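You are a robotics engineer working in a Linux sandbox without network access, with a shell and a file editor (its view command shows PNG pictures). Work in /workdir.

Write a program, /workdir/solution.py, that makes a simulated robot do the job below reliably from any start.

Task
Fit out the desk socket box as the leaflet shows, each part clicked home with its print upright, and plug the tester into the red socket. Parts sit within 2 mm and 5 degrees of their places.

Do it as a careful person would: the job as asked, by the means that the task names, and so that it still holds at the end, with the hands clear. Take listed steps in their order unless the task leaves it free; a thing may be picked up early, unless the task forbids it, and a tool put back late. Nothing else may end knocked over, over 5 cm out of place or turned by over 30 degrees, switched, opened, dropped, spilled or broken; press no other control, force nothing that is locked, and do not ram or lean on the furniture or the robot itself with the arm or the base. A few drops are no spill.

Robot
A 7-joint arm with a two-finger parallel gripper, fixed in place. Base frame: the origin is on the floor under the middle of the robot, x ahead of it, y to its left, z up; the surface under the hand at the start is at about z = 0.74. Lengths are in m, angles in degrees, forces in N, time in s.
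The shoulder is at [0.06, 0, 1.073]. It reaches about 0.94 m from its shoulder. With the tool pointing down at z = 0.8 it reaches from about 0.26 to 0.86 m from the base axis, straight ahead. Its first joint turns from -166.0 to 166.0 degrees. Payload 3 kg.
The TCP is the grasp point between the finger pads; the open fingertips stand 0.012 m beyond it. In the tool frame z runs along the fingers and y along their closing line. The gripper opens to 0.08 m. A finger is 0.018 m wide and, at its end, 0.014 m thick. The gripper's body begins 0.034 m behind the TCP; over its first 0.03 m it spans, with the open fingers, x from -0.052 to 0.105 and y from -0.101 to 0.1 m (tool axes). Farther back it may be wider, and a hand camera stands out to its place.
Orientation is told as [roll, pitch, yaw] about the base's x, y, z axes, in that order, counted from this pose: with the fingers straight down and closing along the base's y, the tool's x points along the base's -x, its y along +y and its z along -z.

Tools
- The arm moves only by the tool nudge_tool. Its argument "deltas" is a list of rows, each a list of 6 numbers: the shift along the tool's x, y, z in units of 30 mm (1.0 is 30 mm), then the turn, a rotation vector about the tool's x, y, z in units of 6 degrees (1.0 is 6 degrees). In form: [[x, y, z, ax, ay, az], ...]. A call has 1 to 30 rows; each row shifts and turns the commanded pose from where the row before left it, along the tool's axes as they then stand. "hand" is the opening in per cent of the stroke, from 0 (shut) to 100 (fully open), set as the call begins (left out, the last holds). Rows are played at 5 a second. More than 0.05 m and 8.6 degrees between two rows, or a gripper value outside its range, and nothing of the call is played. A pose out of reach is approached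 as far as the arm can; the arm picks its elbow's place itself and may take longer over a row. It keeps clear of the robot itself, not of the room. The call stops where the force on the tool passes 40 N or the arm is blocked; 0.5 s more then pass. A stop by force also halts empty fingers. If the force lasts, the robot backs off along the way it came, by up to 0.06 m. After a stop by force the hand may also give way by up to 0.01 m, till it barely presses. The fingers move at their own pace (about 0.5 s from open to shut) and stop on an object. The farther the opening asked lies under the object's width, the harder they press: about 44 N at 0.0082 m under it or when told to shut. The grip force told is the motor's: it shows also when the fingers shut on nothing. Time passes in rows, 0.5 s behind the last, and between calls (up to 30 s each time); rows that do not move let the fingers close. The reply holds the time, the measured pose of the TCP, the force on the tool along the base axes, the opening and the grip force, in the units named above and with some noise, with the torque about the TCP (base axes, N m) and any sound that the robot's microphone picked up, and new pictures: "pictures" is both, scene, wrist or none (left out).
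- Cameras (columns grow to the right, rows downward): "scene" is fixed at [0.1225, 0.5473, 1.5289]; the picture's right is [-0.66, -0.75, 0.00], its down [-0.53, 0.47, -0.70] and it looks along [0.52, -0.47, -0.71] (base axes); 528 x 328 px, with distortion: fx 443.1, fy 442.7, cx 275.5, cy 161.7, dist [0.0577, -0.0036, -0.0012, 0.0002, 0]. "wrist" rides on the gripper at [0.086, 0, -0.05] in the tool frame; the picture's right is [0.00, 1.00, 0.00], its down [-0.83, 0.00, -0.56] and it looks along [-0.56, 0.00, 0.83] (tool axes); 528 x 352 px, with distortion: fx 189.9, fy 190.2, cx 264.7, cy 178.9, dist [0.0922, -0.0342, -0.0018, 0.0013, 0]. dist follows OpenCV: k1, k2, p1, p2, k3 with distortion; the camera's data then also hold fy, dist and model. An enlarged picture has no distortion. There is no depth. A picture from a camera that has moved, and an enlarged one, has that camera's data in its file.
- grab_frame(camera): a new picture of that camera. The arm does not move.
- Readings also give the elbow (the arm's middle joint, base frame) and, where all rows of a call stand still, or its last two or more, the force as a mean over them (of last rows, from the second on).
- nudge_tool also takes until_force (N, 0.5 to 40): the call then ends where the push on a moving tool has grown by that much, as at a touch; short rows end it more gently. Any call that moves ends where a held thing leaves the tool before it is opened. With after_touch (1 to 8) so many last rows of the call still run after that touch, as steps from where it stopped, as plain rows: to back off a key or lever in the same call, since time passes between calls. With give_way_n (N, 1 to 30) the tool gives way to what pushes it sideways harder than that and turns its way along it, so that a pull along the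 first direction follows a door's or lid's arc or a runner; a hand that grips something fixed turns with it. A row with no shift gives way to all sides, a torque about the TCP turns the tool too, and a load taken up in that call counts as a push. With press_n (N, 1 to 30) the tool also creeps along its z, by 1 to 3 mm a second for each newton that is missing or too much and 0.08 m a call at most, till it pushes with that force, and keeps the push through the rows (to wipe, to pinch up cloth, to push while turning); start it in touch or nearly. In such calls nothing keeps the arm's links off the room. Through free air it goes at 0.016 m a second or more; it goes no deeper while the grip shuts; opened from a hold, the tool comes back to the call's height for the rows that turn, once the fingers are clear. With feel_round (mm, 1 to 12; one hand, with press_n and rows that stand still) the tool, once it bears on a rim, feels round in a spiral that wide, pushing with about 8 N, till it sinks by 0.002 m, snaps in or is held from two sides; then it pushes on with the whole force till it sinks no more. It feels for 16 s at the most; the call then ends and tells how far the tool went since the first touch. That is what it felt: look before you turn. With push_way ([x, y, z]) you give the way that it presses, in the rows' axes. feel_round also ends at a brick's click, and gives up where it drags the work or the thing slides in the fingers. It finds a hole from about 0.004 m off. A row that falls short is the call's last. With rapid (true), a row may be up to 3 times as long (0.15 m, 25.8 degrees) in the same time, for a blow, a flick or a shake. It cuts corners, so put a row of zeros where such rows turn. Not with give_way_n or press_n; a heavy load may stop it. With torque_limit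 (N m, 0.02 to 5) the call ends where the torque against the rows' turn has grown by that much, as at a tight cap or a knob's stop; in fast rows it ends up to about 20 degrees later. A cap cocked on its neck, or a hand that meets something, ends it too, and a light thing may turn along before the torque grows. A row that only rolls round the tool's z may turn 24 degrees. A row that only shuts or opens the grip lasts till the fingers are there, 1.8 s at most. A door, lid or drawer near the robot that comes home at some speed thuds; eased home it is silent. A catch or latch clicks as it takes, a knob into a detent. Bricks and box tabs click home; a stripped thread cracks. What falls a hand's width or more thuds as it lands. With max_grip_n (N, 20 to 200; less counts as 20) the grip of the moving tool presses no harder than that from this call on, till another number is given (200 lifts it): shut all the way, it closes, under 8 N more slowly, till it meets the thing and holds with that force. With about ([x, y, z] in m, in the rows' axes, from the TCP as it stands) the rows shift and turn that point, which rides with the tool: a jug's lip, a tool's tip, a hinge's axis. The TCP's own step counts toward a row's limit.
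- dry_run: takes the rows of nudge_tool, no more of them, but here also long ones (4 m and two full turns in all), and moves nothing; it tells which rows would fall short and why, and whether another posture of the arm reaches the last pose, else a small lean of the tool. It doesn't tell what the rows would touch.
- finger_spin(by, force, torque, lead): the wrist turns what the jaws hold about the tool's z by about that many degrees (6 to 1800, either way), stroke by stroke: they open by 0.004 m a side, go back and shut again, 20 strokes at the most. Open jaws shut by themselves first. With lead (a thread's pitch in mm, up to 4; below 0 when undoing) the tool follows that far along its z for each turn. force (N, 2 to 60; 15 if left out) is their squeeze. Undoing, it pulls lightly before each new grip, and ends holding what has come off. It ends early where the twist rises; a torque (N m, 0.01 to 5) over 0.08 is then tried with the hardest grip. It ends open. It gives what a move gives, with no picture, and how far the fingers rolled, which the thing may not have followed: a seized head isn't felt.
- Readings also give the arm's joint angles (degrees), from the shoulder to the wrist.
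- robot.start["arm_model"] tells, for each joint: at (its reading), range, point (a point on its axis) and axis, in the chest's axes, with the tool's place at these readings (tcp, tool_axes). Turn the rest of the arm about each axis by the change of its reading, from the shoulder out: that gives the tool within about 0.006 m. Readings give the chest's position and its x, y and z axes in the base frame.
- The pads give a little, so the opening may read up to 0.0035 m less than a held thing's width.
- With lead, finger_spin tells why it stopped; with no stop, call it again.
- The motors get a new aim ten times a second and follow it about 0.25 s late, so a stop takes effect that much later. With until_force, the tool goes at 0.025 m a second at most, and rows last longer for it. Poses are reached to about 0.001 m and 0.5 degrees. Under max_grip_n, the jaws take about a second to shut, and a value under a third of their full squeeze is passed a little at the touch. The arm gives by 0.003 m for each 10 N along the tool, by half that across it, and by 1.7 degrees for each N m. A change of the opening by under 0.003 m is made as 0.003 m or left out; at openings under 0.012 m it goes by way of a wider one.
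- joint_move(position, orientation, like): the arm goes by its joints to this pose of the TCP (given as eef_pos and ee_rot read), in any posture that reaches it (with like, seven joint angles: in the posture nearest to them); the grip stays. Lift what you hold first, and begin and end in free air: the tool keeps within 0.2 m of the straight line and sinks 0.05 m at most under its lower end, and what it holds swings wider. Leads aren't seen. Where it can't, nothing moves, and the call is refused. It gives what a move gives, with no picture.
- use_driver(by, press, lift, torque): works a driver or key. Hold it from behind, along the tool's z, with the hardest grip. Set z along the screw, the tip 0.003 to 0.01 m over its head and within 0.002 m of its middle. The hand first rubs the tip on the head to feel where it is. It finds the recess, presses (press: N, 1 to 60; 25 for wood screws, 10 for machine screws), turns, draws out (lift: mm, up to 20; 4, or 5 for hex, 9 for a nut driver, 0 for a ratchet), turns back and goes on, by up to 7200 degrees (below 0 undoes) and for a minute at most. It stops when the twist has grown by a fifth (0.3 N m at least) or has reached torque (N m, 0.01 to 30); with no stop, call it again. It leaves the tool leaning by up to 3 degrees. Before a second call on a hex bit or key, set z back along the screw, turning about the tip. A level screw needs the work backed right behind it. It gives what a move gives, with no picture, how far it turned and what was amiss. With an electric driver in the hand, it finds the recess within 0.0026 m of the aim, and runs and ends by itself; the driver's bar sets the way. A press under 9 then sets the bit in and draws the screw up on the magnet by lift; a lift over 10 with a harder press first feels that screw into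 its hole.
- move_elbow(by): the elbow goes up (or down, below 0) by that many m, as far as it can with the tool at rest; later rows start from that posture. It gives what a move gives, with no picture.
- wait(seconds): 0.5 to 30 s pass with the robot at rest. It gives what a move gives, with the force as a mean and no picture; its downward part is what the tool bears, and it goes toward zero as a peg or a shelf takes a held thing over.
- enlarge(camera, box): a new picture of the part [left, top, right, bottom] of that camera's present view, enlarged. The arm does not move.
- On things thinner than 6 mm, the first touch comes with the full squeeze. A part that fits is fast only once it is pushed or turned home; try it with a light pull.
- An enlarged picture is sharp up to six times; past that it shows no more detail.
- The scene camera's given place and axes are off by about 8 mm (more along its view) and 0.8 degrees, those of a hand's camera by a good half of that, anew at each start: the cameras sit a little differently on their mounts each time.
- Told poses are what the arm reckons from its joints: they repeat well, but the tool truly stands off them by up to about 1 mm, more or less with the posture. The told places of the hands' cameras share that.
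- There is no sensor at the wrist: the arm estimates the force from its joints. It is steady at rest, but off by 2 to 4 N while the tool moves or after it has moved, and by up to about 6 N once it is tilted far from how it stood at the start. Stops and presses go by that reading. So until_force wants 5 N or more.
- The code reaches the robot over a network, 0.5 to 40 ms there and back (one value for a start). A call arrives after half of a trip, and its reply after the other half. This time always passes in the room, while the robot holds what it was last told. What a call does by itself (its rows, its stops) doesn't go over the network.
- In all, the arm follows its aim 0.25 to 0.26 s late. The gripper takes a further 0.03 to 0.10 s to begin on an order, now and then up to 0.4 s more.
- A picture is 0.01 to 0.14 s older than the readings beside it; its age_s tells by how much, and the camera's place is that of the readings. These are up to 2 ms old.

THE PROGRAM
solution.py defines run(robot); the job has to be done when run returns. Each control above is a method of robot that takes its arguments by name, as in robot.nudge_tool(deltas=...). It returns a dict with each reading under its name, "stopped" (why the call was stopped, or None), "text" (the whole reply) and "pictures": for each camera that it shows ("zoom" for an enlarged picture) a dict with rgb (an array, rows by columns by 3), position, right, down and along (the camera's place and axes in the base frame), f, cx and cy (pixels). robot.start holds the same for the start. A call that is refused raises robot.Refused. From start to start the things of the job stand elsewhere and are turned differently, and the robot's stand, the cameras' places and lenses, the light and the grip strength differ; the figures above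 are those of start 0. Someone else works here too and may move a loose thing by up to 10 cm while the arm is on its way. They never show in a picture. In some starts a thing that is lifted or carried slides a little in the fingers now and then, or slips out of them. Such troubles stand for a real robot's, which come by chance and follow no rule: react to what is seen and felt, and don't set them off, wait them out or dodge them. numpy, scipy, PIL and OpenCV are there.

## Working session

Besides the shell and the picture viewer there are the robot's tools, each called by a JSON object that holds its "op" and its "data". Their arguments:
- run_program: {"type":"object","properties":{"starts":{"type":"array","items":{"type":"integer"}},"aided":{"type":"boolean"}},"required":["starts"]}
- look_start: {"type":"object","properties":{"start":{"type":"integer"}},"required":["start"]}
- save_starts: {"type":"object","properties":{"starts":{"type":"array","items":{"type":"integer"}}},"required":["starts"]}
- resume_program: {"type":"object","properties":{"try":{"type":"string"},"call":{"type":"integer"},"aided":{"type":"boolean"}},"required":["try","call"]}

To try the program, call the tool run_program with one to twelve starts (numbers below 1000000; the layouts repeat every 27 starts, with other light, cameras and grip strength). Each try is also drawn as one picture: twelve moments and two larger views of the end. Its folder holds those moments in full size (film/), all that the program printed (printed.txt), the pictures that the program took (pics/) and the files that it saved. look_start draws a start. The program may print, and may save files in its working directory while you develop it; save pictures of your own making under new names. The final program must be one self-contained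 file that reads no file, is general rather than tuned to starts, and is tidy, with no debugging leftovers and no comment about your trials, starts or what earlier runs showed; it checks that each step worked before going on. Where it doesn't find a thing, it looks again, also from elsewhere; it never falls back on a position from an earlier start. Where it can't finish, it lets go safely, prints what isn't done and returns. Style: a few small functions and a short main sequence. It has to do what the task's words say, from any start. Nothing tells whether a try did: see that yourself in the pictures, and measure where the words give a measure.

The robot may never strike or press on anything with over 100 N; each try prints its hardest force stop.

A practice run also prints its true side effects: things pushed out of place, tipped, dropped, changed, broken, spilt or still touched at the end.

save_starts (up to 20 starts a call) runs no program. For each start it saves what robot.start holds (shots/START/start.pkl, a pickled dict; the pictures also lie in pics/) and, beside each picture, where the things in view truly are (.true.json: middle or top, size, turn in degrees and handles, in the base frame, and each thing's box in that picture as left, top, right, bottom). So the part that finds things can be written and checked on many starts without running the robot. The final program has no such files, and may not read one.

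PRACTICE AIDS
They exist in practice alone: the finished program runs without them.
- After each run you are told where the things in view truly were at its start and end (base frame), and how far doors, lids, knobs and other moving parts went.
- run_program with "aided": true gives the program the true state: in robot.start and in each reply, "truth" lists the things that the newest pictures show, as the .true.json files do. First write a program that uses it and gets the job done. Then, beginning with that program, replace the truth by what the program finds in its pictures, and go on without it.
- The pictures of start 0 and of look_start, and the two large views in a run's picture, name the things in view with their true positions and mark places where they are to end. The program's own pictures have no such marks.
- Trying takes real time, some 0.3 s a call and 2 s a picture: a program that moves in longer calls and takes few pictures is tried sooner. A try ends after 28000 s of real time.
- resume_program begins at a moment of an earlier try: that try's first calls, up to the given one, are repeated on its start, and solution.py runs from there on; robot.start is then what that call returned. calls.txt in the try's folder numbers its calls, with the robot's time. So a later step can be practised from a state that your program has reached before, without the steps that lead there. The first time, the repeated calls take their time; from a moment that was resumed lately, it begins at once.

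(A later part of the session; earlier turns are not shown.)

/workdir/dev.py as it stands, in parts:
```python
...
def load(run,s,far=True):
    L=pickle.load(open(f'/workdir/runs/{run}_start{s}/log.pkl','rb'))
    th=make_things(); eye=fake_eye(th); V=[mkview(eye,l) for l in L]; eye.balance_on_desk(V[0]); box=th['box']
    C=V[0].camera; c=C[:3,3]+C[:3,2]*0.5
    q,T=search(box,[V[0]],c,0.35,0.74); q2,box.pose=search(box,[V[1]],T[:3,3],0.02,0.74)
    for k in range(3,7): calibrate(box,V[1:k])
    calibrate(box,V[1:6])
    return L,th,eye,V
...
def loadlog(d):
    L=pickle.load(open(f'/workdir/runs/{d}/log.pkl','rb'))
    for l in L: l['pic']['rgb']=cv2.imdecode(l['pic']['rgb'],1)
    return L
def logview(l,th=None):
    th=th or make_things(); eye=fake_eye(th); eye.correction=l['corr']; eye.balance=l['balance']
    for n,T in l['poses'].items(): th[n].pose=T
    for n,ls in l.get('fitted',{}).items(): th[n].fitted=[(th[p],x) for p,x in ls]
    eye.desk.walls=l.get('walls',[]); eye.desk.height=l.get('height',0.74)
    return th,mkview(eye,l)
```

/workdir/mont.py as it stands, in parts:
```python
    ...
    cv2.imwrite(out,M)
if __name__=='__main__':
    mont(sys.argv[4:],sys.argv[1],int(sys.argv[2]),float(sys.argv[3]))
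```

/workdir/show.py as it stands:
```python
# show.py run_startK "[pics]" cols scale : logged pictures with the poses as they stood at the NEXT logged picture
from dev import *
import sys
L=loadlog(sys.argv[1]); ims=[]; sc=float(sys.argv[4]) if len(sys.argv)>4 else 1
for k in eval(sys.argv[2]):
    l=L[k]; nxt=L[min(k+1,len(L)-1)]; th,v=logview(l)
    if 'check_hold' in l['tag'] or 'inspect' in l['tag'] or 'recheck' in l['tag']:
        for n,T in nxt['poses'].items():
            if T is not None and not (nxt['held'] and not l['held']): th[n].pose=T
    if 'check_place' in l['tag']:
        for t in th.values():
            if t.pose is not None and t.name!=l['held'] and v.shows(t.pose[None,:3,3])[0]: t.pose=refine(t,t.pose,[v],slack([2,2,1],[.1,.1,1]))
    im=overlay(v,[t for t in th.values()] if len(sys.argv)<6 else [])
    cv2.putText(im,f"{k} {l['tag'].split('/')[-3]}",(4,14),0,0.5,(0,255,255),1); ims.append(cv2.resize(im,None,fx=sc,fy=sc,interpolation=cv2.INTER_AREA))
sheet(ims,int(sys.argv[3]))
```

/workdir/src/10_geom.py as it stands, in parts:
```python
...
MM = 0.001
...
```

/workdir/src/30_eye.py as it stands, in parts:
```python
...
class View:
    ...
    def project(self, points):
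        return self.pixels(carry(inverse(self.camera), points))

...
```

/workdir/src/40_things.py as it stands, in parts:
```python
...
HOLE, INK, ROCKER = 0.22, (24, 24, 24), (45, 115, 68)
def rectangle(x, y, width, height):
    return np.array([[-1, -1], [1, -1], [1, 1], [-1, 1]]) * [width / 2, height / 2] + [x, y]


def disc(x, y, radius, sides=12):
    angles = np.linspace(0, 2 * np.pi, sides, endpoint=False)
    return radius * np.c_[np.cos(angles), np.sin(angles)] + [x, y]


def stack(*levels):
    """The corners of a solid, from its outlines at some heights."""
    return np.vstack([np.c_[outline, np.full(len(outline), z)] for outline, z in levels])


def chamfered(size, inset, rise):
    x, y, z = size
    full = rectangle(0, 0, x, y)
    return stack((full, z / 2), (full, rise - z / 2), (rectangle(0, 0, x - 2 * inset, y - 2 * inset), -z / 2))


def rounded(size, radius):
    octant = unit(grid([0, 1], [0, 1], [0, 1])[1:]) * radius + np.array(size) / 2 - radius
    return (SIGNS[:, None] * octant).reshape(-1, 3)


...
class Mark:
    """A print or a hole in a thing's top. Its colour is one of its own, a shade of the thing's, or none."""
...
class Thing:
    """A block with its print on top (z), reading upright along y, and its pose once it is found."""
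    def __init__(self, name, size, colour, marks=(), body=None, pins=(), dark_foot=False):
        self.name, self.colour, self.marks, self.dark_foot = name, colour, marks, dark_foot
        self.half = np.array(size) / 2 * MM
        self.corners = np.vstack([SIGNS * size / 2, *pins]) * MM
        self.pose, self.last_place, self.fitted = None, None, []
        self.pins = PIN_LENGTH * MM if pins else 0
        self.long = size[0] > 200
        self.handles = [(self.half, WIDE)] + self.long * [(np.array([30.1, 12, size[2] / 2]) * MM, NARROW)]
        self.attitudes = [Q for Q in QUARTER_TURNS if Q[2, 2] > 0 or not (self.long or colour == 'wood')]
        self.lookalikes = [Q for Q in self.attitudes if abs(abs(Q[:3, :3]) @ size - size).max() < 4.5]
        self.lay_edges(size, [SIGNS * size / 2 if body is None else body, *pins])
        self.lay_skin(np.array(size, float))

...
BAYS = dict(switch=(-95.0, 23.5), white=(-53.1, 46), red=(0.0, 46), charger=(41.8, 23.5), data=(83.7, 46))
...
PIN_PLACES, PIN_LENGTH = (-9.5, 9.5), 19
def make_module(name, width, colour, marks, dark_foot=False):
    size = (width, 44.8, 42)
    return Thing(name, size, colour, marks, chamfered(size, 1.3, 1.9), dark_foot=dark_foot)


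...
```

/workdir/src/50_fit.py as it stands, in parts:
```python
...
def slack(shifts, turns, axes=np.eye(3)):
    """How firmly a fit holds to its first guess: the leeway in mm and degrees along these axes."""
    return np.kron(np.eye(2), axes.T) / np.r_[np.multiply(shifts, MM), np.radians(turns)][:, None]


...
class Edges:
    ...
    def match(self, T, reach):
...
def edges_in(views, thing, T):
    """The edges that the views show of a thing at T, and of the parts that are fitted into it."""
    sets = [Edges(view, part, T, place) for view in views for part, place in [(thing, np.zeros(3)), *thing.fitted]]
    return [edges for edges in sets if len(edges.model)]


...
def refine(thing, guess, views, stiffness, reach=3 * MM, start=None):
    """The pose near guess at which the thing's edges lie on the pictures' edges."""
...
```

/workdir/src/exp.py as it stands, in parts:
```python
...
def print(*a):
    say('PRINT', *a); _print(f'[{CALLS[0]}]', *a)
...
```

{"op": "run_program", "data": {"starts": [0,2,6], "aided": true}}

```text
start 0: the program ran to its end; ended at 740 s after 636 calls; force stops 0; side effects: none; picture: runs/016_start0/film.png
truly, at the start (base frame, m): white socket module middle [0.642, 0.388, 0.761], turned 168.0 degrees; red socket module middle [0.472, 0.25, 0.761], turned 83.0 degrees; switch module middle [0.74, 0.266, 0.751], turned 31.0 degrees; charger module middle [0.578, 0.148, 0.751], turned 102.0 degrees; data module middle [0.836, 0.106, 0.761], turned -99.0 degrees; yellow network jack middle [0.548, -0.067, 0.747], turned 144.0 degrees; blue network jack middle [0.488, 0.111, 0.747], turned -164.0 degrees; socket box bezel middle [0.844, 0.3, 0.746], turned 92.0 degrees; socket tester middle [0.731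, -0.123, 0.757], turned -131.0 degrees
truly, at the end (base frame, m): white socket module middle [0.665, 0.198, 0.773], turned -90.0 degrees; red socket module middle [0.665, 0.145, 0.773], turned -90.0 degrees; switch module middle [0.665, 0.24, 0.775], turned -90.0 degrees; charger module middle [0.665, 0.103, 0.773], turned -90.0 degrees; data module middle [0.665, 0.061, 0.773], turned -90.0 degrees; yellow network jack middle [0.668, 0.073, 0.791], turned -90.0 degrees; blue network jack middle [0.668, 0.05, 0.791], turned -90.0 degrees; socket box bezel middle [0.665, 0.145, 0.786], turned -90.0 degrees; socket tester middle [0.665, 0.145, 0.803], turned 90.0 degrees; leaflet middle [0.994, 0.194, 0.873], turned -89.0 degrees
[49] red socket ['snap'] 0.87 [ 0.086   0.2465 -0.0597] [-0.0206  0.6424  0.0133]
[82] white socket ['snap'] 0.89 [ 0.0716 -0.3573  0.1467] [ 0.5107  0.0623 -0.0806]
[140] data module ['snap'] 0.79 [-0.3572 -0.294   0.5974] [-0.135  -0.1053 -0.2074]
[220] charger ['snap'] 0.84 [-0.2457  0.0536  0.3152] [ 0.5053 -0.0099 -0.1719]
[304] switch [] 0.64 [0.1668 0.1432 1.6033] [0.143  0.0939 0.1145]
[361] yellow jack ['snap'] 0.72 [-0.2296  0.125  -0.0003] [ 0.1527 -0.5047  0.0581]
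[370] Setback: the blue jack is not where it was.
[461] blue jack ['snap'] 0.75 [-0.4522  0.0432 -0.1225] [ 0.287  -0.2537  0.1954]
[547] bezel ['snap'] 0.78 [-0.076  -0.0561 -0.5765] [-0.0897 -0.3624 -0.0538]
[636] tester ['snap'] 0.74 [ 0.8418 -0.3282 -1.4347] [-1.0871  0.1747 -0.0032]

start 2: the program ran to its end; ended at 715 s after 562 calls; force stops 0; side effects: none; picture: runs/016_start2/film.png
truly, at the start (base frame, m): white socket module middle [0.87, 0.31, 0.761], turned 172.0 degrees; red socket module middle [0.536, 0.191, 0.761], turned -126.0 degrees; switch module middle [0.507, 0.285, 0.751], turned -9.0 degrees; charger module middle [0.397, 0.267, 0.751], turned -25.0 degrees; data module middle [0.5, 0.06, 0.761], turned -145.0 degrees; yellow network jack middle [0.605, -0.132, 0.747], turned -127.0 degrees; blue network jack middle [0.716, -0.257, 0.747], turned 15.0 degrees; socket box bezel middle [0.758, 0.249, 0.746], turned -95.0 degrees; socket tester middle [0.788, -0.209, 0.757], turned 0.0 degrees
truly, at the end (base frame, m): white socket module middle [0.665, 0.098, 0.773], turned 90.0 degrees; red socket module middle [0.665, 0.045, 0.773], turned 90.0 degrees; switch module middle [0.665, 0.14, 0.774], turned -90.0 degrees; charger module middle [0.665, 0.003, 0.773], turned -90.0 degrees; data module middle [0.665, -0.039, 0.773], turned -90.0 degrees; yellow network jack middle [0.668, -0.027, 0.791], turned -90.0 degrees; blue network jack middle [0.668, -0.05, 0.791], turned -90.0 degrees; socket box bezel middle [0.665, 0.045, 0.786], turned -90.0 degrees; socket tester middle [0.665, 0.045, 0.803], turned 90.0 degrees; leaflet middle [1.01, 0.058, 0.873], turned -91.0 degrees
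[48] red socket ['snap'] 0.9 [-0.0053  0.3181  0.118 ] [-0.0407 -1.239   0.0625]
[60] Setback: the fingers met something on the way to the white socket.
[94] white socket ['snap'] 0.87 [-0.3955 -0.039  -0.0697] [0.237  0.0432 0.0149]
[122] data module ['snap'] 0.86 [ 0.0092  0.0936 -0.1324] [0.3585 0.0815 0.0726]
[138] Setback: the arm was stopped: the held thing left the tool; the commanded pose is now the measured one.
[205] charger ['snap'] 0.86 [-0.9857 -0.5296  0.6778] [ 0.1915  0.4127 -0.1992]
[265] switch ['snap'] 0.67 [0.4612 0.0888 0.2559] [0.1734 0.0978 0.1079]
[310] Setback: the yellow jack is not in the fingers as it was taken.
[380] yellow jack ['snap'] 0.75 [-0.4865 -0.0673  0.0472] [ 0.0317 -0.3245  0.9271]
[439] blue jack ['snap'] 0.78 [ 0.0427 -0.5826 -0.1767] [-0.5722 -0.3846  0.0284]
[469] bezel ['snap'] 0.81 [-0.0561  0.4194  0.1561] [-0.1177  0.0872  0.048 ]
[562] tester ['snap'] 0.74 [ 0.5741  0.3342 -1.0835] [-1.3171  0.2385  0.5313]

start 6: the program ran to its end; ended at 1219 s after 970 calls; force stops 0; side effects: none; picture: runs/016_start6/film.png
truly, at the start (base frame, m): white socket module middle [0.12, 0.834, 0.761], turned 40.0 degrees; red socket module middle [0.048, 0.738, 0.761], turned 177.0 degrees; switch module middle [0.241, 0.734, 0.751], turned 95.0 degrees; charger module middle [0.289, 0.567, 0.751], turned -178.0 degrees; data module middle [0.562, 0.46, 0.761], turned -95.0 degrees; yellow network jack middle [0.242, 0.814, 0.747], turned -24.0 degrees; blue network jack middle [0.504, 0.574, 0.747], turned 22.0 degrees; socket box bezel middle [-0.094, 0.598, 0.746], turned -164.0 degrees; socket tester middle [0.307, 0.487, 0.757], turned 133.0 degrees
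truly, at the end (base frame, m): white socket module middle [0.202, 0.665, 0.773], turned 0.0 degrees; red socket module middle [0.255, 0.665, 0.773], turned 180.0 degrees; switch module middle [0.16, 0.665, 0.774], turned 0.0 degrees; charger module middle [0.297, 0.665, 0.773], turned 0.0 degrees; data module middle [0.339, 0.665, 0.773], turned 0.0 degrees; yellow network jack middle [0.328, 0.668, 0.791], turned 0.0 degrees; blue network jack middle [0.35, 0.668, 0.791], turned -1.0 degrees; socket box bezel middle [0.255, 0.665, 0.786], turned 0.0 degrees; socket tester middle [0.256, 0.665, 0.803], turned 0.0 degrees; leaflet middle [0.213, 0.995, 0.873], turned 4.0 degrees
[55] red socket ['snap'] 0.84 [-0.0461  0.0223  0.0443] [-0.2673  0.4989  0.0617]
[87] white socket ['snap'] 0.86 [-0.0295 -0.1818  0.0595] [-0.4951  0.5843  0.0873]
[129] data module [] 0.87 [-0.3029  0.508   1.0681] [-0.4417  0.6016  0.123 ]
[217] charger ['snap'] 0.78 [ 0.4325 -0.0391 -0.0642] [-0.3666  0.5626  0.0331]
[349] switch ['snap'] 0.63 [ 0.1979 -0.9181 -0.4122] [-0.189   0.0637  0.0244]
[397] Setback: the arm finds no way: it found no way there; nothing moved.
[421] Setback: the arm finds no way: it found no way there; nothing moved.
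[447] Setback: the arm finds no way: it found no way there; nothing moved.
[516] yellow jack ['snap'] 0.72 [-0.2823 -0.5254  0.1077] [ 0.2803 -0.0331  0.2866]
[571] blue jack ['snap, snap'] 0.73 [-0.4743  0.3885 -1.9023] [-0.0541 -0.1708  0.0854]
[603] bezel ['snap'] 0.72 [-0.7453 -0.1086 -1.1563] [-0.2821 -0.2843 -0.0268]
[625] Setback: the wooden block is not where it was.
[662] Setback: the wooden block is not where it was.
[698] Setback: the wooden block is not where it was.
[739] Setback: the wooden block is not where it was.
[828] Setback: the tester does not go into the wooden block.
[906] Setback: the tester does not go into the wooden block.
[970] tester ['snap'] 0.72 [-0.3357 -0.179  -1.1853] [-0.3352 -0.5549 -0.562 ]
```

View /workdir/runs/016_start0/film.png

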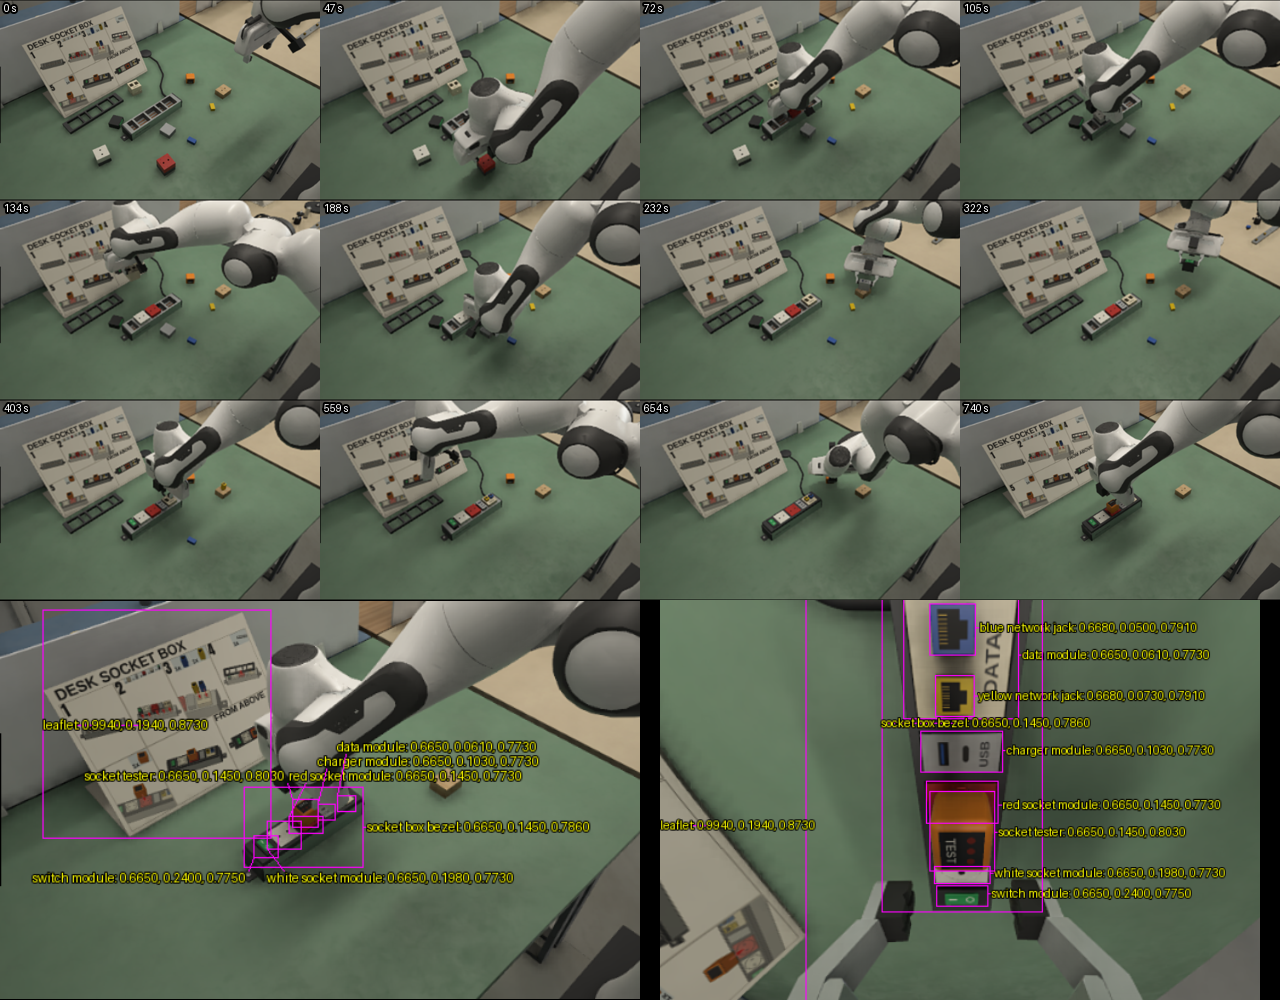

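```bash
cd /workdir; grep -h "push_home/sink" runs/016_start*/trace.txt | cut -c1-150; grep -h "real" runs/016_start*/trace.txt
```

```text
[45] push_home/sink t72 [665.1 144.8 794.7] err [0.7 -0.1 13.1] [0.1 0.12 0.21] F [-10. -2.5 25.7] w44.5 snap 
[78] push_home/sink t110 [665.2 196. 795.] err [0.3 -0.4 12.6] [-0.01 0.16 -0.02] F [-0.3 -1.2 -1.] w44.5 snap stopped in row 23: the force on the too
[136] push_home/sink t167 [662.9 61.3 795.] err [1.6 0.3 13.1] [0.27 0.03 -0.12] F [-0.6 -0.9 2.7] w44.0 snap stopped in row 24: the force on the tool
[216] push_home/sink t266 [664.9 103.8 795.8] err [-0.4 -0.2 12.8] [-0.02 0.23 -0.04] F [-1.7 -4.7 1.4] w44.0 snap stopped in row 23: the force on the
[300] push_home/sink t362 [665.4 240.8 796.1] err [0.1 -0.3 13.] [-0.12 -0.07 0.07] F [-10.8 -6.9 23.6] w44.0 
[357] push_home/sink t426 [668.1 70.8 808.9] err [0.1 0.4 11.7] [-0.15 0.09 -0.16] F [-10.1 -2.9 25.5] w15.5 snap 
[457] push_home/sink t550 [668.3 49.1 809.2] err [0. -0.1 12.] [-0.29 0.03 -0.08] F [-9.2 -1.4 23.4] w15.5 snap 
[543] push_home/sink t640 [665. 144.7 794.3] err [0.9 0.2 11.2] [-0.35 0.29 -0.03] F [-11.5 -2.3 23.8] w57.0 snap 
[632] push_home/sink t737 [665. 145.2 823.7] err [0.4 1.1 11.5] [0.69 -0.08 -0.1] F [-7.3 -0.4 20.3] w34.0 snap 
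[44] push_home/sink t76 [665.7 44.9 799.2] err [-0.3 -0.3 12.5] [-0.06 -0.11 -0.04] F [-10.5 -0.8 26.4] w44.6 snap 
[90] push_home/sink t131 [665. 98.8 797.6] err [0. 0. 12.2] [0.06 0.19 -0.06] F [-9.8 0.9 25.1] w44.6 snap 
[118] push_home/sink t165 [665.1 -39. 796.7] err [0. -0.6 11.7] [0.02 -0.23 -0.17] F [-1.3 0.3 4.8] w44.6 snap stopped in row 23: the force on the too
[201] push_home/sink t287 [665.2 3.7 795.8] err [0.2 0.5 13.5] [-0.12 0.27 -0.26] F [-11.1 2.2 26.9] w44.0 snap 
[261] push_home/sink t356 [665.3 140.5 795.4] err [0.8 0.4 12.2] [-0.37 0.05 -0.11] F [-10.3 -1.8 23.2] w44.0 snap 
[376] push_home/sink t495 [668.4 -28.9 809.7] err [0.1 0.1 12.1] [-0.11 -0.4 0.04] F [-8.1 -0.5 23.9] w15.8 snap 
[435] push_home/sink t567 [668.1 -51.8 811.] err [-0.2 1.3 11.6] [-0.08 -0.24 -0.15] F [-6.9 3.5 24.] w15.8 snap 
[465] push_home/sink t599 [665.2 44.7 801.7] err [0. -0.1 11.9] [-0.23 -0.02 -0.03] F [-8.7 -0.4 24.8] w57.0 snap 
[558] push_home/sink t712 [665. 44.3 825.4] err [0. 0.8 12.6] [-0.26 -0.04 0.06] F [-9.4 0.8 26.4] w33.2 snap 
[51] push_home/sink t70 [255.5 665.1 793.6] err [0.1 0.4 12.8] [0.05 -0.03 0.06] F [-3.6 -12.7 26.7] w44.7 snap 
[83] push_home/sink t105 [197.2 665. 796.3] err [-0.6 0.2 12.6] [-0.4 -0.23 -0.01] F [-1.7 -14.8 24.2] w44.7 snap 
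[125] push_home/sink t148 [338.3 664.7 795.7] err [0.5 0.3 13.5] [-0.3 -0.02 -0.21] F [-2.5 -13.1 24.3] w44.5 
[213] push_home/sink t258 [297.2 665. 794.2] err [-0. 0.7 11.8] [-0.25 -0.19 -0.09] F [-4.6 -12.8 23.2] w44.0 snap 
[345] push_home/sink t397 [160. 664.8 794.1] err [0.2 0.5 12.4] [-0.24 -0.17 -0.08] F [-0.2 -9.7 24.8] w44.0 snap 
[512] push_home/sink t615 [329.6 667.9 808.8] err [0.1 -0.2 11.3] [0.09 -0.62 0.13] F [-3. -8. 21.1] w15.5 snap 
[567] push_home/sink t685 [351.3 667.6 808.3] err [0.2 0.5 11.] [0.21 -0.21 -0.11] F [-1.3 -7.2 19.6] w15.5 snap, snap 
[599] push_home/sink t727 [256.6 664.7 793.3] err [0.9 -0.1 11.1] [0.26 0. -0.08] F [-2.1 -9.4 21.5] w57.1 snap 
[966] push_home/sink t1216 [254.9 665.2 823.5] err [-0.8 0.5 11.9] [-0.14 -0.14 -0.05] F [-6.3 -13.9 26.1] w34.0 snap 
[636] real 498 cpu 51
[562] real 477 cpu 51
[970] real 834 cpu 68
```

```bash
cd /workdir && cat > tr.sh <<'E'
#!/bin/bash
# tr.sh run_startK from to : compact trace between two calls
awk -v a=$2 -v b=$3 '{n=substr($1,2)+0; if(n>=a&&n<=b) print}' /workdir/runs/$1/trace.txt | grep -v "settle\|find_loose (" | sed -E 's/ err \[[^]]*\] \[[^]]*\]//; s/locate\/inspect\/next_viewpoint\/go_to_any/view/; s/stopped in row [0-9]+: //; s/ \([0-9.]+s\)$//' | cut -c1-${4:-130}
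E
chmod +x tr.sh; ./tr.sh 016_start6 384 400; ./tr.sh 016_start6 604 628;  ./tr.sh 016_start6 745 830 | grep -v "travel\|grip t"
```

```text
[384] pic 73 inspect
[384] inspect yellow: d[-1.2 1.1 -1.6] tilt 90.0/90 yaw 109.1/60.0 z 0.747 q0.91
[384] plan yellow jack cost 4.3 grip [-10.2 0. 11.4] span 17 tilts 40 -50 goal [0.565 0.575 0.781]
[385] take/grip t450 [488.5 408.1 868.] F [0.3 -1.5 0.2] w35.0 
[386] take/travel/swing t455 [472.2 394. 838.7] F [0.7 -0.5 -1.5] w35.0 
[387] take/travel t456 [472.4 394.3 806.4] F [0.2 -0.9 -0.8] w35.0 
[388] pic 74 measure
[388] measure yellow: d[-1.2 0.8 -0.4] tilt 90.0/90 yaw -99.1/60.0 z 0.747 q0.86 moved [-0. -0.3 1.2]
[393] take/sink t461 [472.9 394.4 757.2] F [-0.4 -0.1 -0.6] w35.0 
[394] take/grip t462 [472.9 394.5 757.2] F [-0.8 -0.1 -0.6] w15.8 
[395] take t464 [472.8 393.9 786.7] F [-0.5 -0.4 -4.] w15.8 
[396] set_down/line_up/travel t464 [473.1 394.1 841.2] F [-1.1 -1.9 -3.8] w15.8 
[397] PRINT Setback: the arm finds no way: it found no way there; nothing moved.
[398] recover/grip t465 [473.1 394.2 840.9] F [-1. -1.7 -3.7] w15.8 
[399] recover/travel/swing t466 [472.6 394.7 841.] F [-0.1 -2.5 -1.8] w15.8 
[400] recover/travel t467 [471.9 394.4 782.4] F [0.9 -0.6 -1.7] w15.8 
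[604] view/travel t731 [257.1 664.5 835.7] F [0.2 -0.4 -2.] w67.1 
[605] view/travel/swing t733 [322.4 538.6 875.7] F [-0.8 0.7 -1.3] w67.1 
[606] pic 116 recheck
[607] pic 117 inspect
[608] view/travel/swing t736 [327.4 487.8 880.2] F [-1.5 0.4 -0.9] w67.1 
[609] pic 118 inspect
[609] inspect tester: d[-1.1 1. -1.2] tilt 90.1/90 yaw 132.6/133.0 z 0.757 q0.75
[609] plan tester cost 2.4 grip [0. 18.5 4.5] span 38 tilts -40 50 goal [0.565 0.575 0.783]
[610] take/grip t738 [327.2 488. 880.1] F [-1.7 0.7 -1.2] w56.1 
[611] take/travel/swing t740 [316.7 497.8 848.6] F [0.7 1. 0.] w56.1 
[612] take/travel t741 [316.5 497.9 824.2] F [0.9 0.4 0.7] w56.1 
[613] pic 119 measure
[613] measure tester: d[-1.8 0.7 -0.7] tilt 90.3/90 yaw 133.1/133.0 z 0.757 q0.71 moved [-0.8 -0.2 0.5]
[618] take/sink t746 [315.5 497.9 774.5] F [0.8 0.9 0.3] w56.1 
[619] take/grip t747 [314.9 496.8 774.3] F [-0.4 -1. -0.8] w37.2 
[620] take t748 [315. 497.1 804.] F [0. -0.6 -2.9] w37.2 
[621] set_down/line_up/travel t749 [314.8 496.7 857.4] F [1.1 -1.3 -1.3] w37.2 
[622] set_down/line_up/travel/swing t757 [565.6 556.9 864.3] F [-0.1 -1.3 -0.6] w37.2 
[623] set_down/line_up/travel t758 [565.9 557.5 818.] F [-0.8 -1.6 -1.] w37.2 
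[624] pic 120 check_hold
[624] check_hold tester: d[-1.2 -0.3 -1.5] tilt 3.0/0 yaw 179.4/179.0 z 0.805 grip [-1.2 17.9 4.] q0.64
[625] pic 121 measure
[625] measure block:[565.3 575.3 752.5] q0.00 moved [0. 0. 0.]
[625] PRINT Setback: the wooden block is not where it was.
[626] recover/grip t758 [565.6 557.4 817.8] F [-0.8 -1.7 -0.8] w37.2 
[627] recover/travel t759 [565. 556.7 864.8] F [0.6 -1.1 -1.9] w37.2 
[628] recover/travel/swing t767 [316. 496.3 858.2] F [0.1 0.4 -1.4] w37.2 
[745] recover/let_go t964 [321.4 496.4 775.3] F [0. 0.4 3.5] w37.2 
[747] recover/let_go t966 [321.3 496.2 815.7] F [0.3 -1.1 -0.4] w47.2 
[750] pic 154 look_round
[752] pic 155 look_round
[754] pic 156 look_round
[754] hunt block:[564.8 575.3 751.2]
[756] pic 157 recheck
[757] pic 158 inspect
[757] inspect block:[564.2 574.9 752.] q0.95
[759] pic 159 recheck
[760] pic 160 inspect
[760] inspect tester: d[-1.5 0.8 -1.5] tilt 91.2/90 yaw 127.8/128.0 z 0.757 q0.75
[760] plan tester cost 3.0 grip [0. 17. 9.] span 38 tilts 41 -50 goal [0.564 0.575 0.783]
[764] pic 161 measure
[764] measure tester: d[-0.3 0.4 -1.5] tilt 91.0/90 yaw 127.4/128.0 z 0.757 q0.79 moved [1.3 -0.4 -0.]
[769] take/sink t1001 [326.6 500.8 772.] F [0.7 0.3 2.8] w56.1 
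[771] take t1004 [326.2 501. 802.7] F [0.7 -1.5 -1.5] w37.9 
[775] pic 162 check_hold
[775] check_hold tester: d[0. 2. 0.1] tilt 0.3/1 yaw 179.6/180.0 z 0.804 grip [-0.3 17.3 9.5] q0.77
[776] pic 163 measure
[776] measure block:[565.6 573.2 752.9] q0.79 moved [1.4 -1.6 0.9]
[781] set_down/line_up/sink t1014 [566.9 556.3 812.3] F [1.4 -0.5 0.5] w37.9 the force on the tool changed by as much a
[785] pic 164 check_hold
[785] check_hold tester: d[0.3 1.7 -0.4] tilt 0.4/1 yaw -179.6/-179.0 z 0.806 grip [-0.2 17.3 9.4] q0.76
[786] pic 165 measure
[786] measure block:[565.4 573. 753.1] q0.74 moved [-0.2 -0.3 0.2]
[791] set_down/line_up/sink t1021 [567.3 556.1 812.1] F [0.4 -0.2 -0.3] w37.9 the force on the tool changed by as much a
[795] pic 166 check_hold
[795] check_hold tester: d[-0.1 1.3 -0.9] tilt 0.5/1 yaw -178.7/-178.0 z 0.806 grip [-0.2 17.2 9.4] q0.75
[796] pic 167 measure
[796] measure block:[565.7 572.5 752.7] q0.78 moved [0.3 -0.4 -0.4]
[801] set_down/line_up/sink t1028 [567.4 556.1 812.] F [0.9 -0.7 1.6] w37.9 the force on the tool changed by as much a
[805] pic 168 check_hold
[805] check_hold tester: d[-0.8 1.2 -0.7] tilt 1.2/0 yaw -178.6/-178.0 z 0.805 grip [-0.2 16.9 9.2] q0.75
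[806] pic 169 measure
[806] measure block:[564.8 572.2 751.8] q0.77 moved [-0.9 -0.3 -0.9]
[811] set_down/line_up/sink t1036 [564.4 556.6 812.3] F [1.8 -1.4 -0.7] w37.9 the force on the tool changed by as much a
[815] pic 170 check_hold
[815] check_hold tester: d[0.3 2.5 0.1] tilt 4.9/1 yaw -178.5/-178.0 z 0.804 grip [0.1 16.1 10.3] q0.75
[816] pic 171 measure
[816] measure block:[564.8 572.9 751.6] q0.77 moved [-0. 0.8 -0.2]
[818] set_down/line_up/sink t1041 [566.4 559.1 813.7] F [0.4 0.3 1.4] w37.9 the force on the tool changed by as much a
[822] pic 172 check_hold
[822] check_hold tester: d[-0.7 3.2 -0.1] tilt 2.0/6 yaw -178.2/-178.0 z 0.804 grip [-0.4 16.8 10.2] q0.75
[823] pic 173 measure
[823] measure block:[564.6 573.7 751.5] q0.72 moved [-0.1 0.8 -0.1]
[828] set_down/line_up/sink t1048 [566. 557.1 813.5] F [1.2 -0.6 0.4] w37.9 the force on the tool changed by as much a
[828] PRINT Setback: the tester does not go into the wooden block.
```

```bash
cd /workdir && python3 show.py 016_start6 "[117,118,119,120,121,160,162,163,164]" 3 0.9 raw
```

```text
(no output)
```

View /workdir/tmp/m.png

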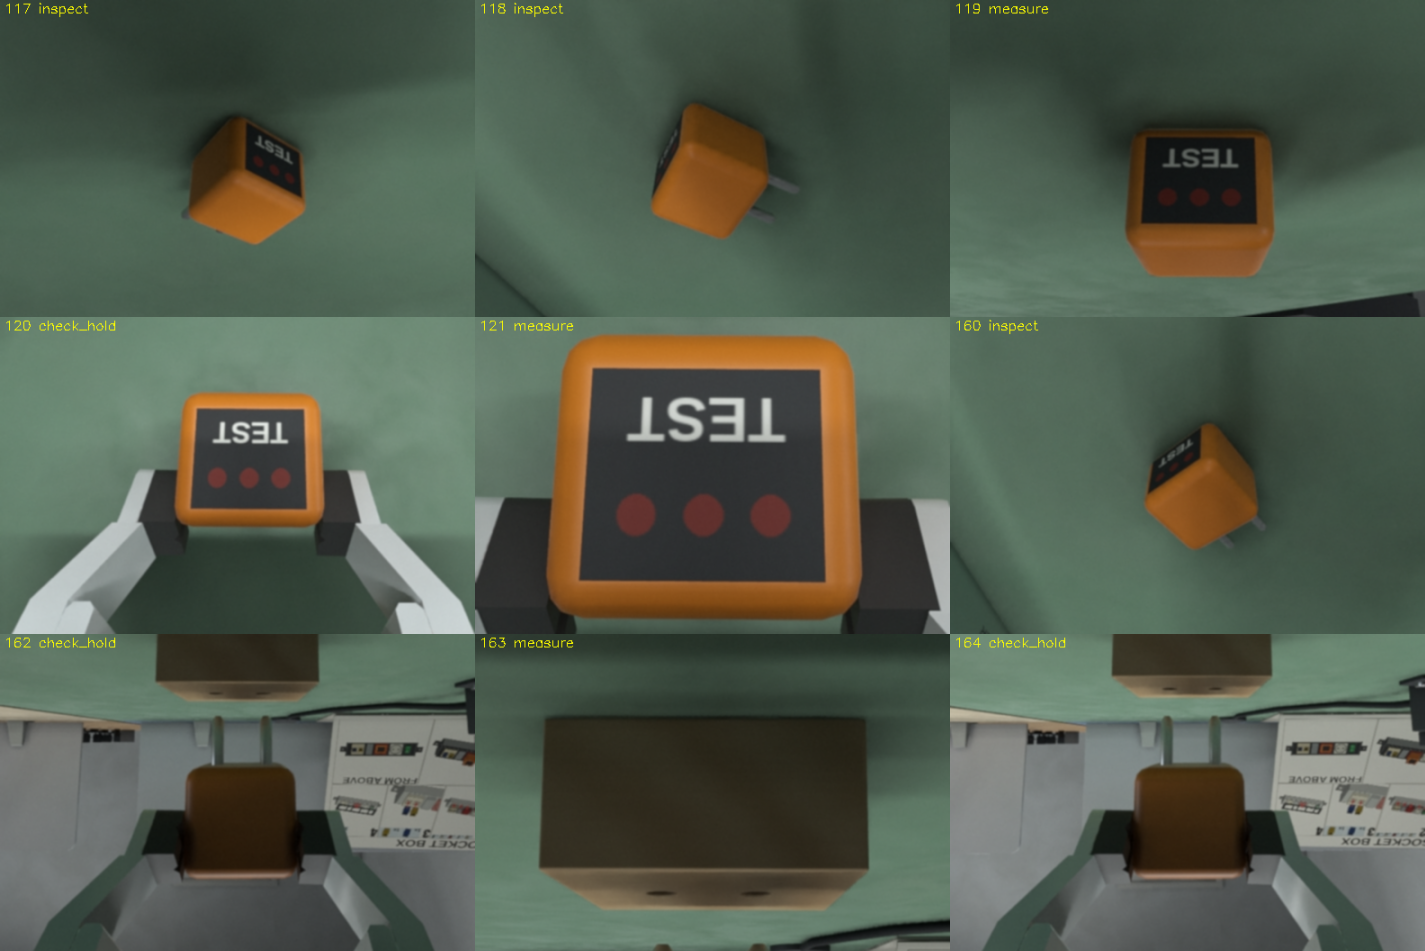

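```bash
cd /workdir && sed -n '394,399p' runs/016_start6/calls.txt | cut -c1-330; ./tr.sh 016_start6 400 470 | grep "plan\|PRINT"; python3 - <<'E'
import json,glob
for t in json.load(open('/workdir/shots/3/pics/000_scene.true.json'))['things']: print(t['name'],t['size'],t['foot_top_z'])
print({tuple(t['foot_top_z']) for f in glob.glob('/workdir/shots/*/pics/000_scene.true.json') for t in json.load(open(f))['things'] if 'red' in t['name']})
E
python3 show.py 016_start6 "[118,119,120,162]" 2 1.3
```

```text
394 462.3 s nudge_tool
395 463.6 s nudge_tool
396 464.5 s nudge_tool
397 465.2 s nudge_tool
398 466.1 s joint_move
399 467.1 s nudge_tool
[408] plan yellow jack cost 4.1 grip [10.2 0. 11.4] span 17 tilts 40 -50 goal [0.565 0.575 0.781]
[421] PRINT Setback: the arm finds no way: it found no way there; nothing moved.
[434] plan yellow jack cost 4.1 grip [10.2 0. 11.4] span 17 tilts 40 -50 goal [0.565 0.575 0.781]
[447] PRINT Setback: the arm finds no way: it found no way there; nothing moved.
[460] plan yellow jack cost 4.3 grip [10.2 0. 11.4] span 17 tilts 40 -50 goal [0.565 0.575 0.781]
white socket module [0.045, 0.045, 0.042] [0.74, 0.782]
red socket module [0.045, 0.045, 0.042] [0.74, 0.782]
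switch module [0.022, 0.045, 0.044] [0.74, 0.762]
charger module [0.022, 0.045, 0.042] [0.74, 0.762]
data module [0.045, 0.045, 0.042] [0.74, 0.782]
yellow network jack [0.015, 0.017, 0.031] [0.74, 0.755]
blue network jack [0.015, 0.017, 0.031] [0.74, 0.755]
socket box bezel [0.244, 0.058, 0.012] [0.74, 0.752]
socket tester [0.038, 0.034, 0.055] [0.74, 0.774]
{(0.74, 0.782)}
```

View /workdir/tmp/m.png

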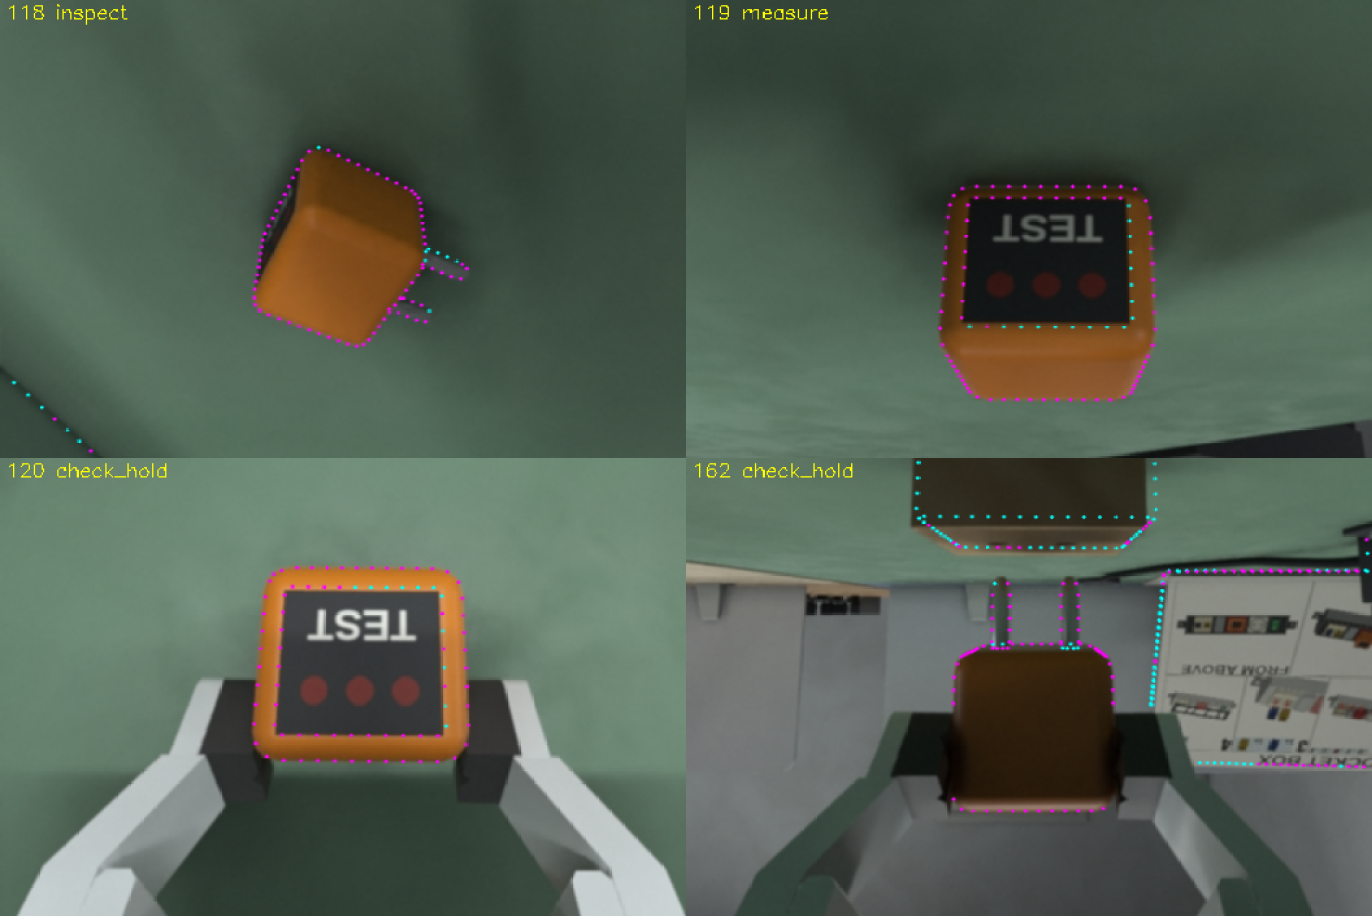

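```bash
cd /workdir && cat > t11.py <<'E'
# fit model dimensions to logged pictures
from dev import *
import sys
from scipy.optimize import minimize
def cases(name,runs):
    out=[]
    for r in runs:
        L=loadlog(r)
        for k,l in enumerate(L[:-1]):
            tag=l['tag']; T=L[k+1]['poses'][name]
            if T is None or not any(x in tag for x in ('check_hold','measure/','inspect/look')): continue
            th,v=logview(l); t=th[name]
            if 'check_hold' in tag and l['held']!=t.name: continue
            if 'check_hold' not in tag: T=l['poses'][name]
            if T is None: continue
            uv=v.project(T[None,:3,3])[0]
            if abs(uv/v.size-0.5).max()>0.15 or (l['held'] and l['held']!=t.name): continue
            out.append((th,v,T,r,k))
    return out
def cost(name,make,C,update=False):
    tot=0; new=make()
    for i,(th,v,T,r,k) in enumerate(C):
        th[name]=new; T2=refine(new,T,[v],slack([5,5,2],[2,2,5]),2*MM)
        for e in edges_in([v],new,T2):
            e.match(T2,MM); d=np.where(e.found,e.offset*e.pixel/MM,1); tot+=np.mean(np.log1p((d/0.15)**2))
        if update: C[i]=(th,v,T2,r,k)
    return tot/len(C)
def descend(name,make,p,step,C,rounds=3):
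    p=np.array(p,float); best=cost(name,lambda:make(*p),C,True); print(len(C),'start',round(best,3))
    for _ in range(rounds):
        for i in range(len(p)):
            for s in (1,-1):
                ok=False
                while True:
                    q=p.copy(); q[i]+=s*step[i]; c=cost(name,lambda:make(*q),C)
                    if c<best-1e-4: best,p,ok=c,q,True
                    else: break
                if ok: break
        step=np.array(step)/2; best=cost(name,lambda:make(*p),C,True); print(p,round(best,3),flush=True)
if __name__=='__main__':
    R=['016_start0','016_start2','016_start6']
    def tester(w,h,r,pr,rise,tip,sx,sy):
        pins=[stack((disc(x,0,pr,8),-18),(disc(x,0,pr,8),-35),(disc(x,0,tip,8),-37)) for x in PIN_PLACES]
        return Thing('tester',(sx,sy,36),'orange',[Mark(rectangle(0,0,w,h),(30,30,30),rise)],rounded((sx,sy,36),r),pins)
    C=cases('tester',R)[::2]
    descend('tester',tester,[28.2,24.2,4.2,2.2,0,1.2,38,34],[0.4,0.4,0.6,0.2,0.3,0.4,0.3,0.3],C)
E
time python3 t11.py
```

```text
Traceback (most recent call last):
  File "/workdir/t11.py", line 46, in <module>
    descend('tester',tester,[28.2,24.2,4.2,2.2,0,1.2,38,34],[0.4,0.4,0.6,0.2,0.3,0.4,0.3,0.3],C)
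    ~~~~~~~^^^^^^^^^^^^^^^^^^^^^^^^^^^^^^^^^^^^^^^^^^^^^^^^^^^^^^^^^^^^^^^^^^^^^^^^^^^^^^^^^^^^^
  File "/workdir/t11.py", line 29, in descend
    p=np.array(p,float); best=cost(name,lambda:make(*p),C,True); print(len(C),'start',round(best,3))
                              ~~~~^^^^^^^^^^^^^^^^^^^^^^^^^^^^^
  File "/workdir/t11.py", line 21, in cost
    tot=0; new=make()
               ~~~~^^
  File "/workdir/t11.py", line 29, in <lambda>
    p=np.array(p,float); best=cost(name,lambda:make(*p),C,True); print(len(C),'start',round(best,3))
                                               ~~~~^^^^
  File "/workdir/t11.py", line 44, in tester
    return Thing('tester',(sx,sy,36),'orange',[Mark(rectangle(0,0,w,h),(30,30,30),rise)],rounded((sx,sy,36),r),pins)
  File "sol", line 457, in __init__
TypeError: can't multiply sequence by non-int of type 'numpy.bool'

real	0m20.874s
user	0m20.343s
sys	0m0.621s
```

```bash
cd /workdir && sed -i "s/self.long = size\[0\] > 200/self.long = bool(size[0] > 200)/" src/40_things.py && time python3 t11.py
```

```text
32 start 1.044
[28.6 24.2  4.8  2.4  0.   1.2 38.  34. ] 0.995
[28.   24.    4.8   2.3   0.15  1.2  38.15 34.  ] 0.895
[28.   24.    4.8   2.3   0.15  1.2  38.15 34.  ] 0.906
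real	0m33.844s
user	0m33.509s
sys	0m0.496s
```

```bash
cd /workdir && cat > t12.py <<'E'
from t11 import *
R=['016_start0','016_start2','016_start6']
def go(name,make,p,step,names=None,n=36):
    C=sum((cases(x,R) for x in [name]),[]); C=C[::max(1,len(C)//n)]; print('==',name); descend(name,make,p,step,C)
w=sys.argv[1]
if w=='a':
    def jack(sx,sy,sz,w,h,y,nw,nh):
        s=(sx,sy,sz); return Thing('yellow jack',s,'yellow',[Mark(rectangle(0,y,w,h),INK),Mark(rectangle(0,y-h/2-nh/2,nw,nh),INK)],chamfered(s,1,1.5))
    go('yellow',jack,[14.5,16.6,30.5,11.6,8.2,1.9,5.6,3.1],[.2,.2,.4,.3,.3,.3,.3,.3])
    def data(sx,hx,hy,w,h):
        return make_module('data module',sx,'cream',[Mark(rectangle(x,hy,w,h),0.28) for x in (-hx,hx)])
    go('data',data,[44.8,11.2,3,15.4,17.4],[.3]*5)
    def block(sx,sy,sz,r): return Thing('wooden block',(sx,sy,sz),'wood',[Mark(disc(x,0,r),HOLE) for x in PIN_PLACES])
    go('block',block,[54,44,25,3.1],[.4,.4,.4,.2])
else:
    def bezel(sx,sy,sz,dw,h): return Thing('bezel',(sx,sy,sz),'black',[Mark(rectangle(x,0,w+dw,h)) for x,w in BAYS.values()])
    go('bezel',bezel,[244,58,12,0.8,46.6],[.6,.3,.4,.3,.3])
    def red(sx,r): 
        s=(sx,sx,42); return Thing('red socket',s,'red',[Mark(disc(x,0,r),HOLE) for x in PIN_PLACES],chamfered(s,1.3,1.9))
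    go('red',red,[44.8,3.1],[.3,.2])
    def sw(sx,w,h,rise): 
        light=(190,200,190); return make_module('switch',sx,'black',[Mark(rectangle(0,0,w,h),ROCKER,rise),Mark(rectangle(0,7.75,2,7.5),light,rise),Mark(disc(0,-7.5,3.5),light,rise)])
    go('switch',sw,[22.3,16,30,2],[.3,.4,.4,.4])
    def ch(sx,y1,w1,h1,y2,w2,h2): return make_module('charger',sx,'grey',[Mark(rectangle(0,y1,w1,h1),INK),Mark(rectangle(0,y2,w2,h2),INK)])
    go('charger',ch,[22.3,10,14,6,-2.8,10,3.6],[.3]*7)
E
(python3 t12.py a > tmp/a.txt &  python3 t12.py b > tmp/b.txt; wait); cat tmp/a.txt tmp/b.txt
```

```text
== yellow
39 start 0.645
[14.7 16.4 30.5 11.6  8.2  1.6  5.6  3.1] 0.562
[14.8  16.4  30.5  11.6   8.05  1.6   5.6   3.1 ] 0.561
[14.35 16.4  30.5  11.3   8.05  1.6   5.6   3.1 ] 0.521
== data
23 start 0.358
[45.1 11.2  3.  15.1 17.4] 0.319
[44.95 11.2   3.   15.1  17.4 ] 0.294
[44.95 11.2   3.   15.1  17.4 ] 0.295
== block
21 start 0.486
[54.  44.  25.8  3.1] 0.385
[54.  44.  26.   3.1] 0.384
[54.   44.   25.8   3.05] 0.381
== bezel
16 start 1.21
[244.6  58.3  11.6   0.2  46.6] 1.128
[244.9   58.45  11.6    0.2   46.6 ] 1.126
[244.9   58.3   11.5    0.35  46.6 ] 1.11
== red
23 start 0.689
[45.4  2.7] 0.392
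[44.95  2.7 ] 0.349
[44.95  2.7 ] 0.357
== switch
35 start 0.734
[22.3 15.6 30.   2. ] 0.701
[22.3 15.6 30.   2. ] 0.702
[22.225 15.5   29.9    2.   ] 0.699
== charger
36 start 0.721
[22.  10.  14.   5.7 -2.8  8.8  3.6] 0.668
[22.15 10.   14.    5.7  -2.8   8.8   3.45] 0.659
[22.225 10.    14.075  5.7   -2.725  8.8    3.45 ] 0.65
```

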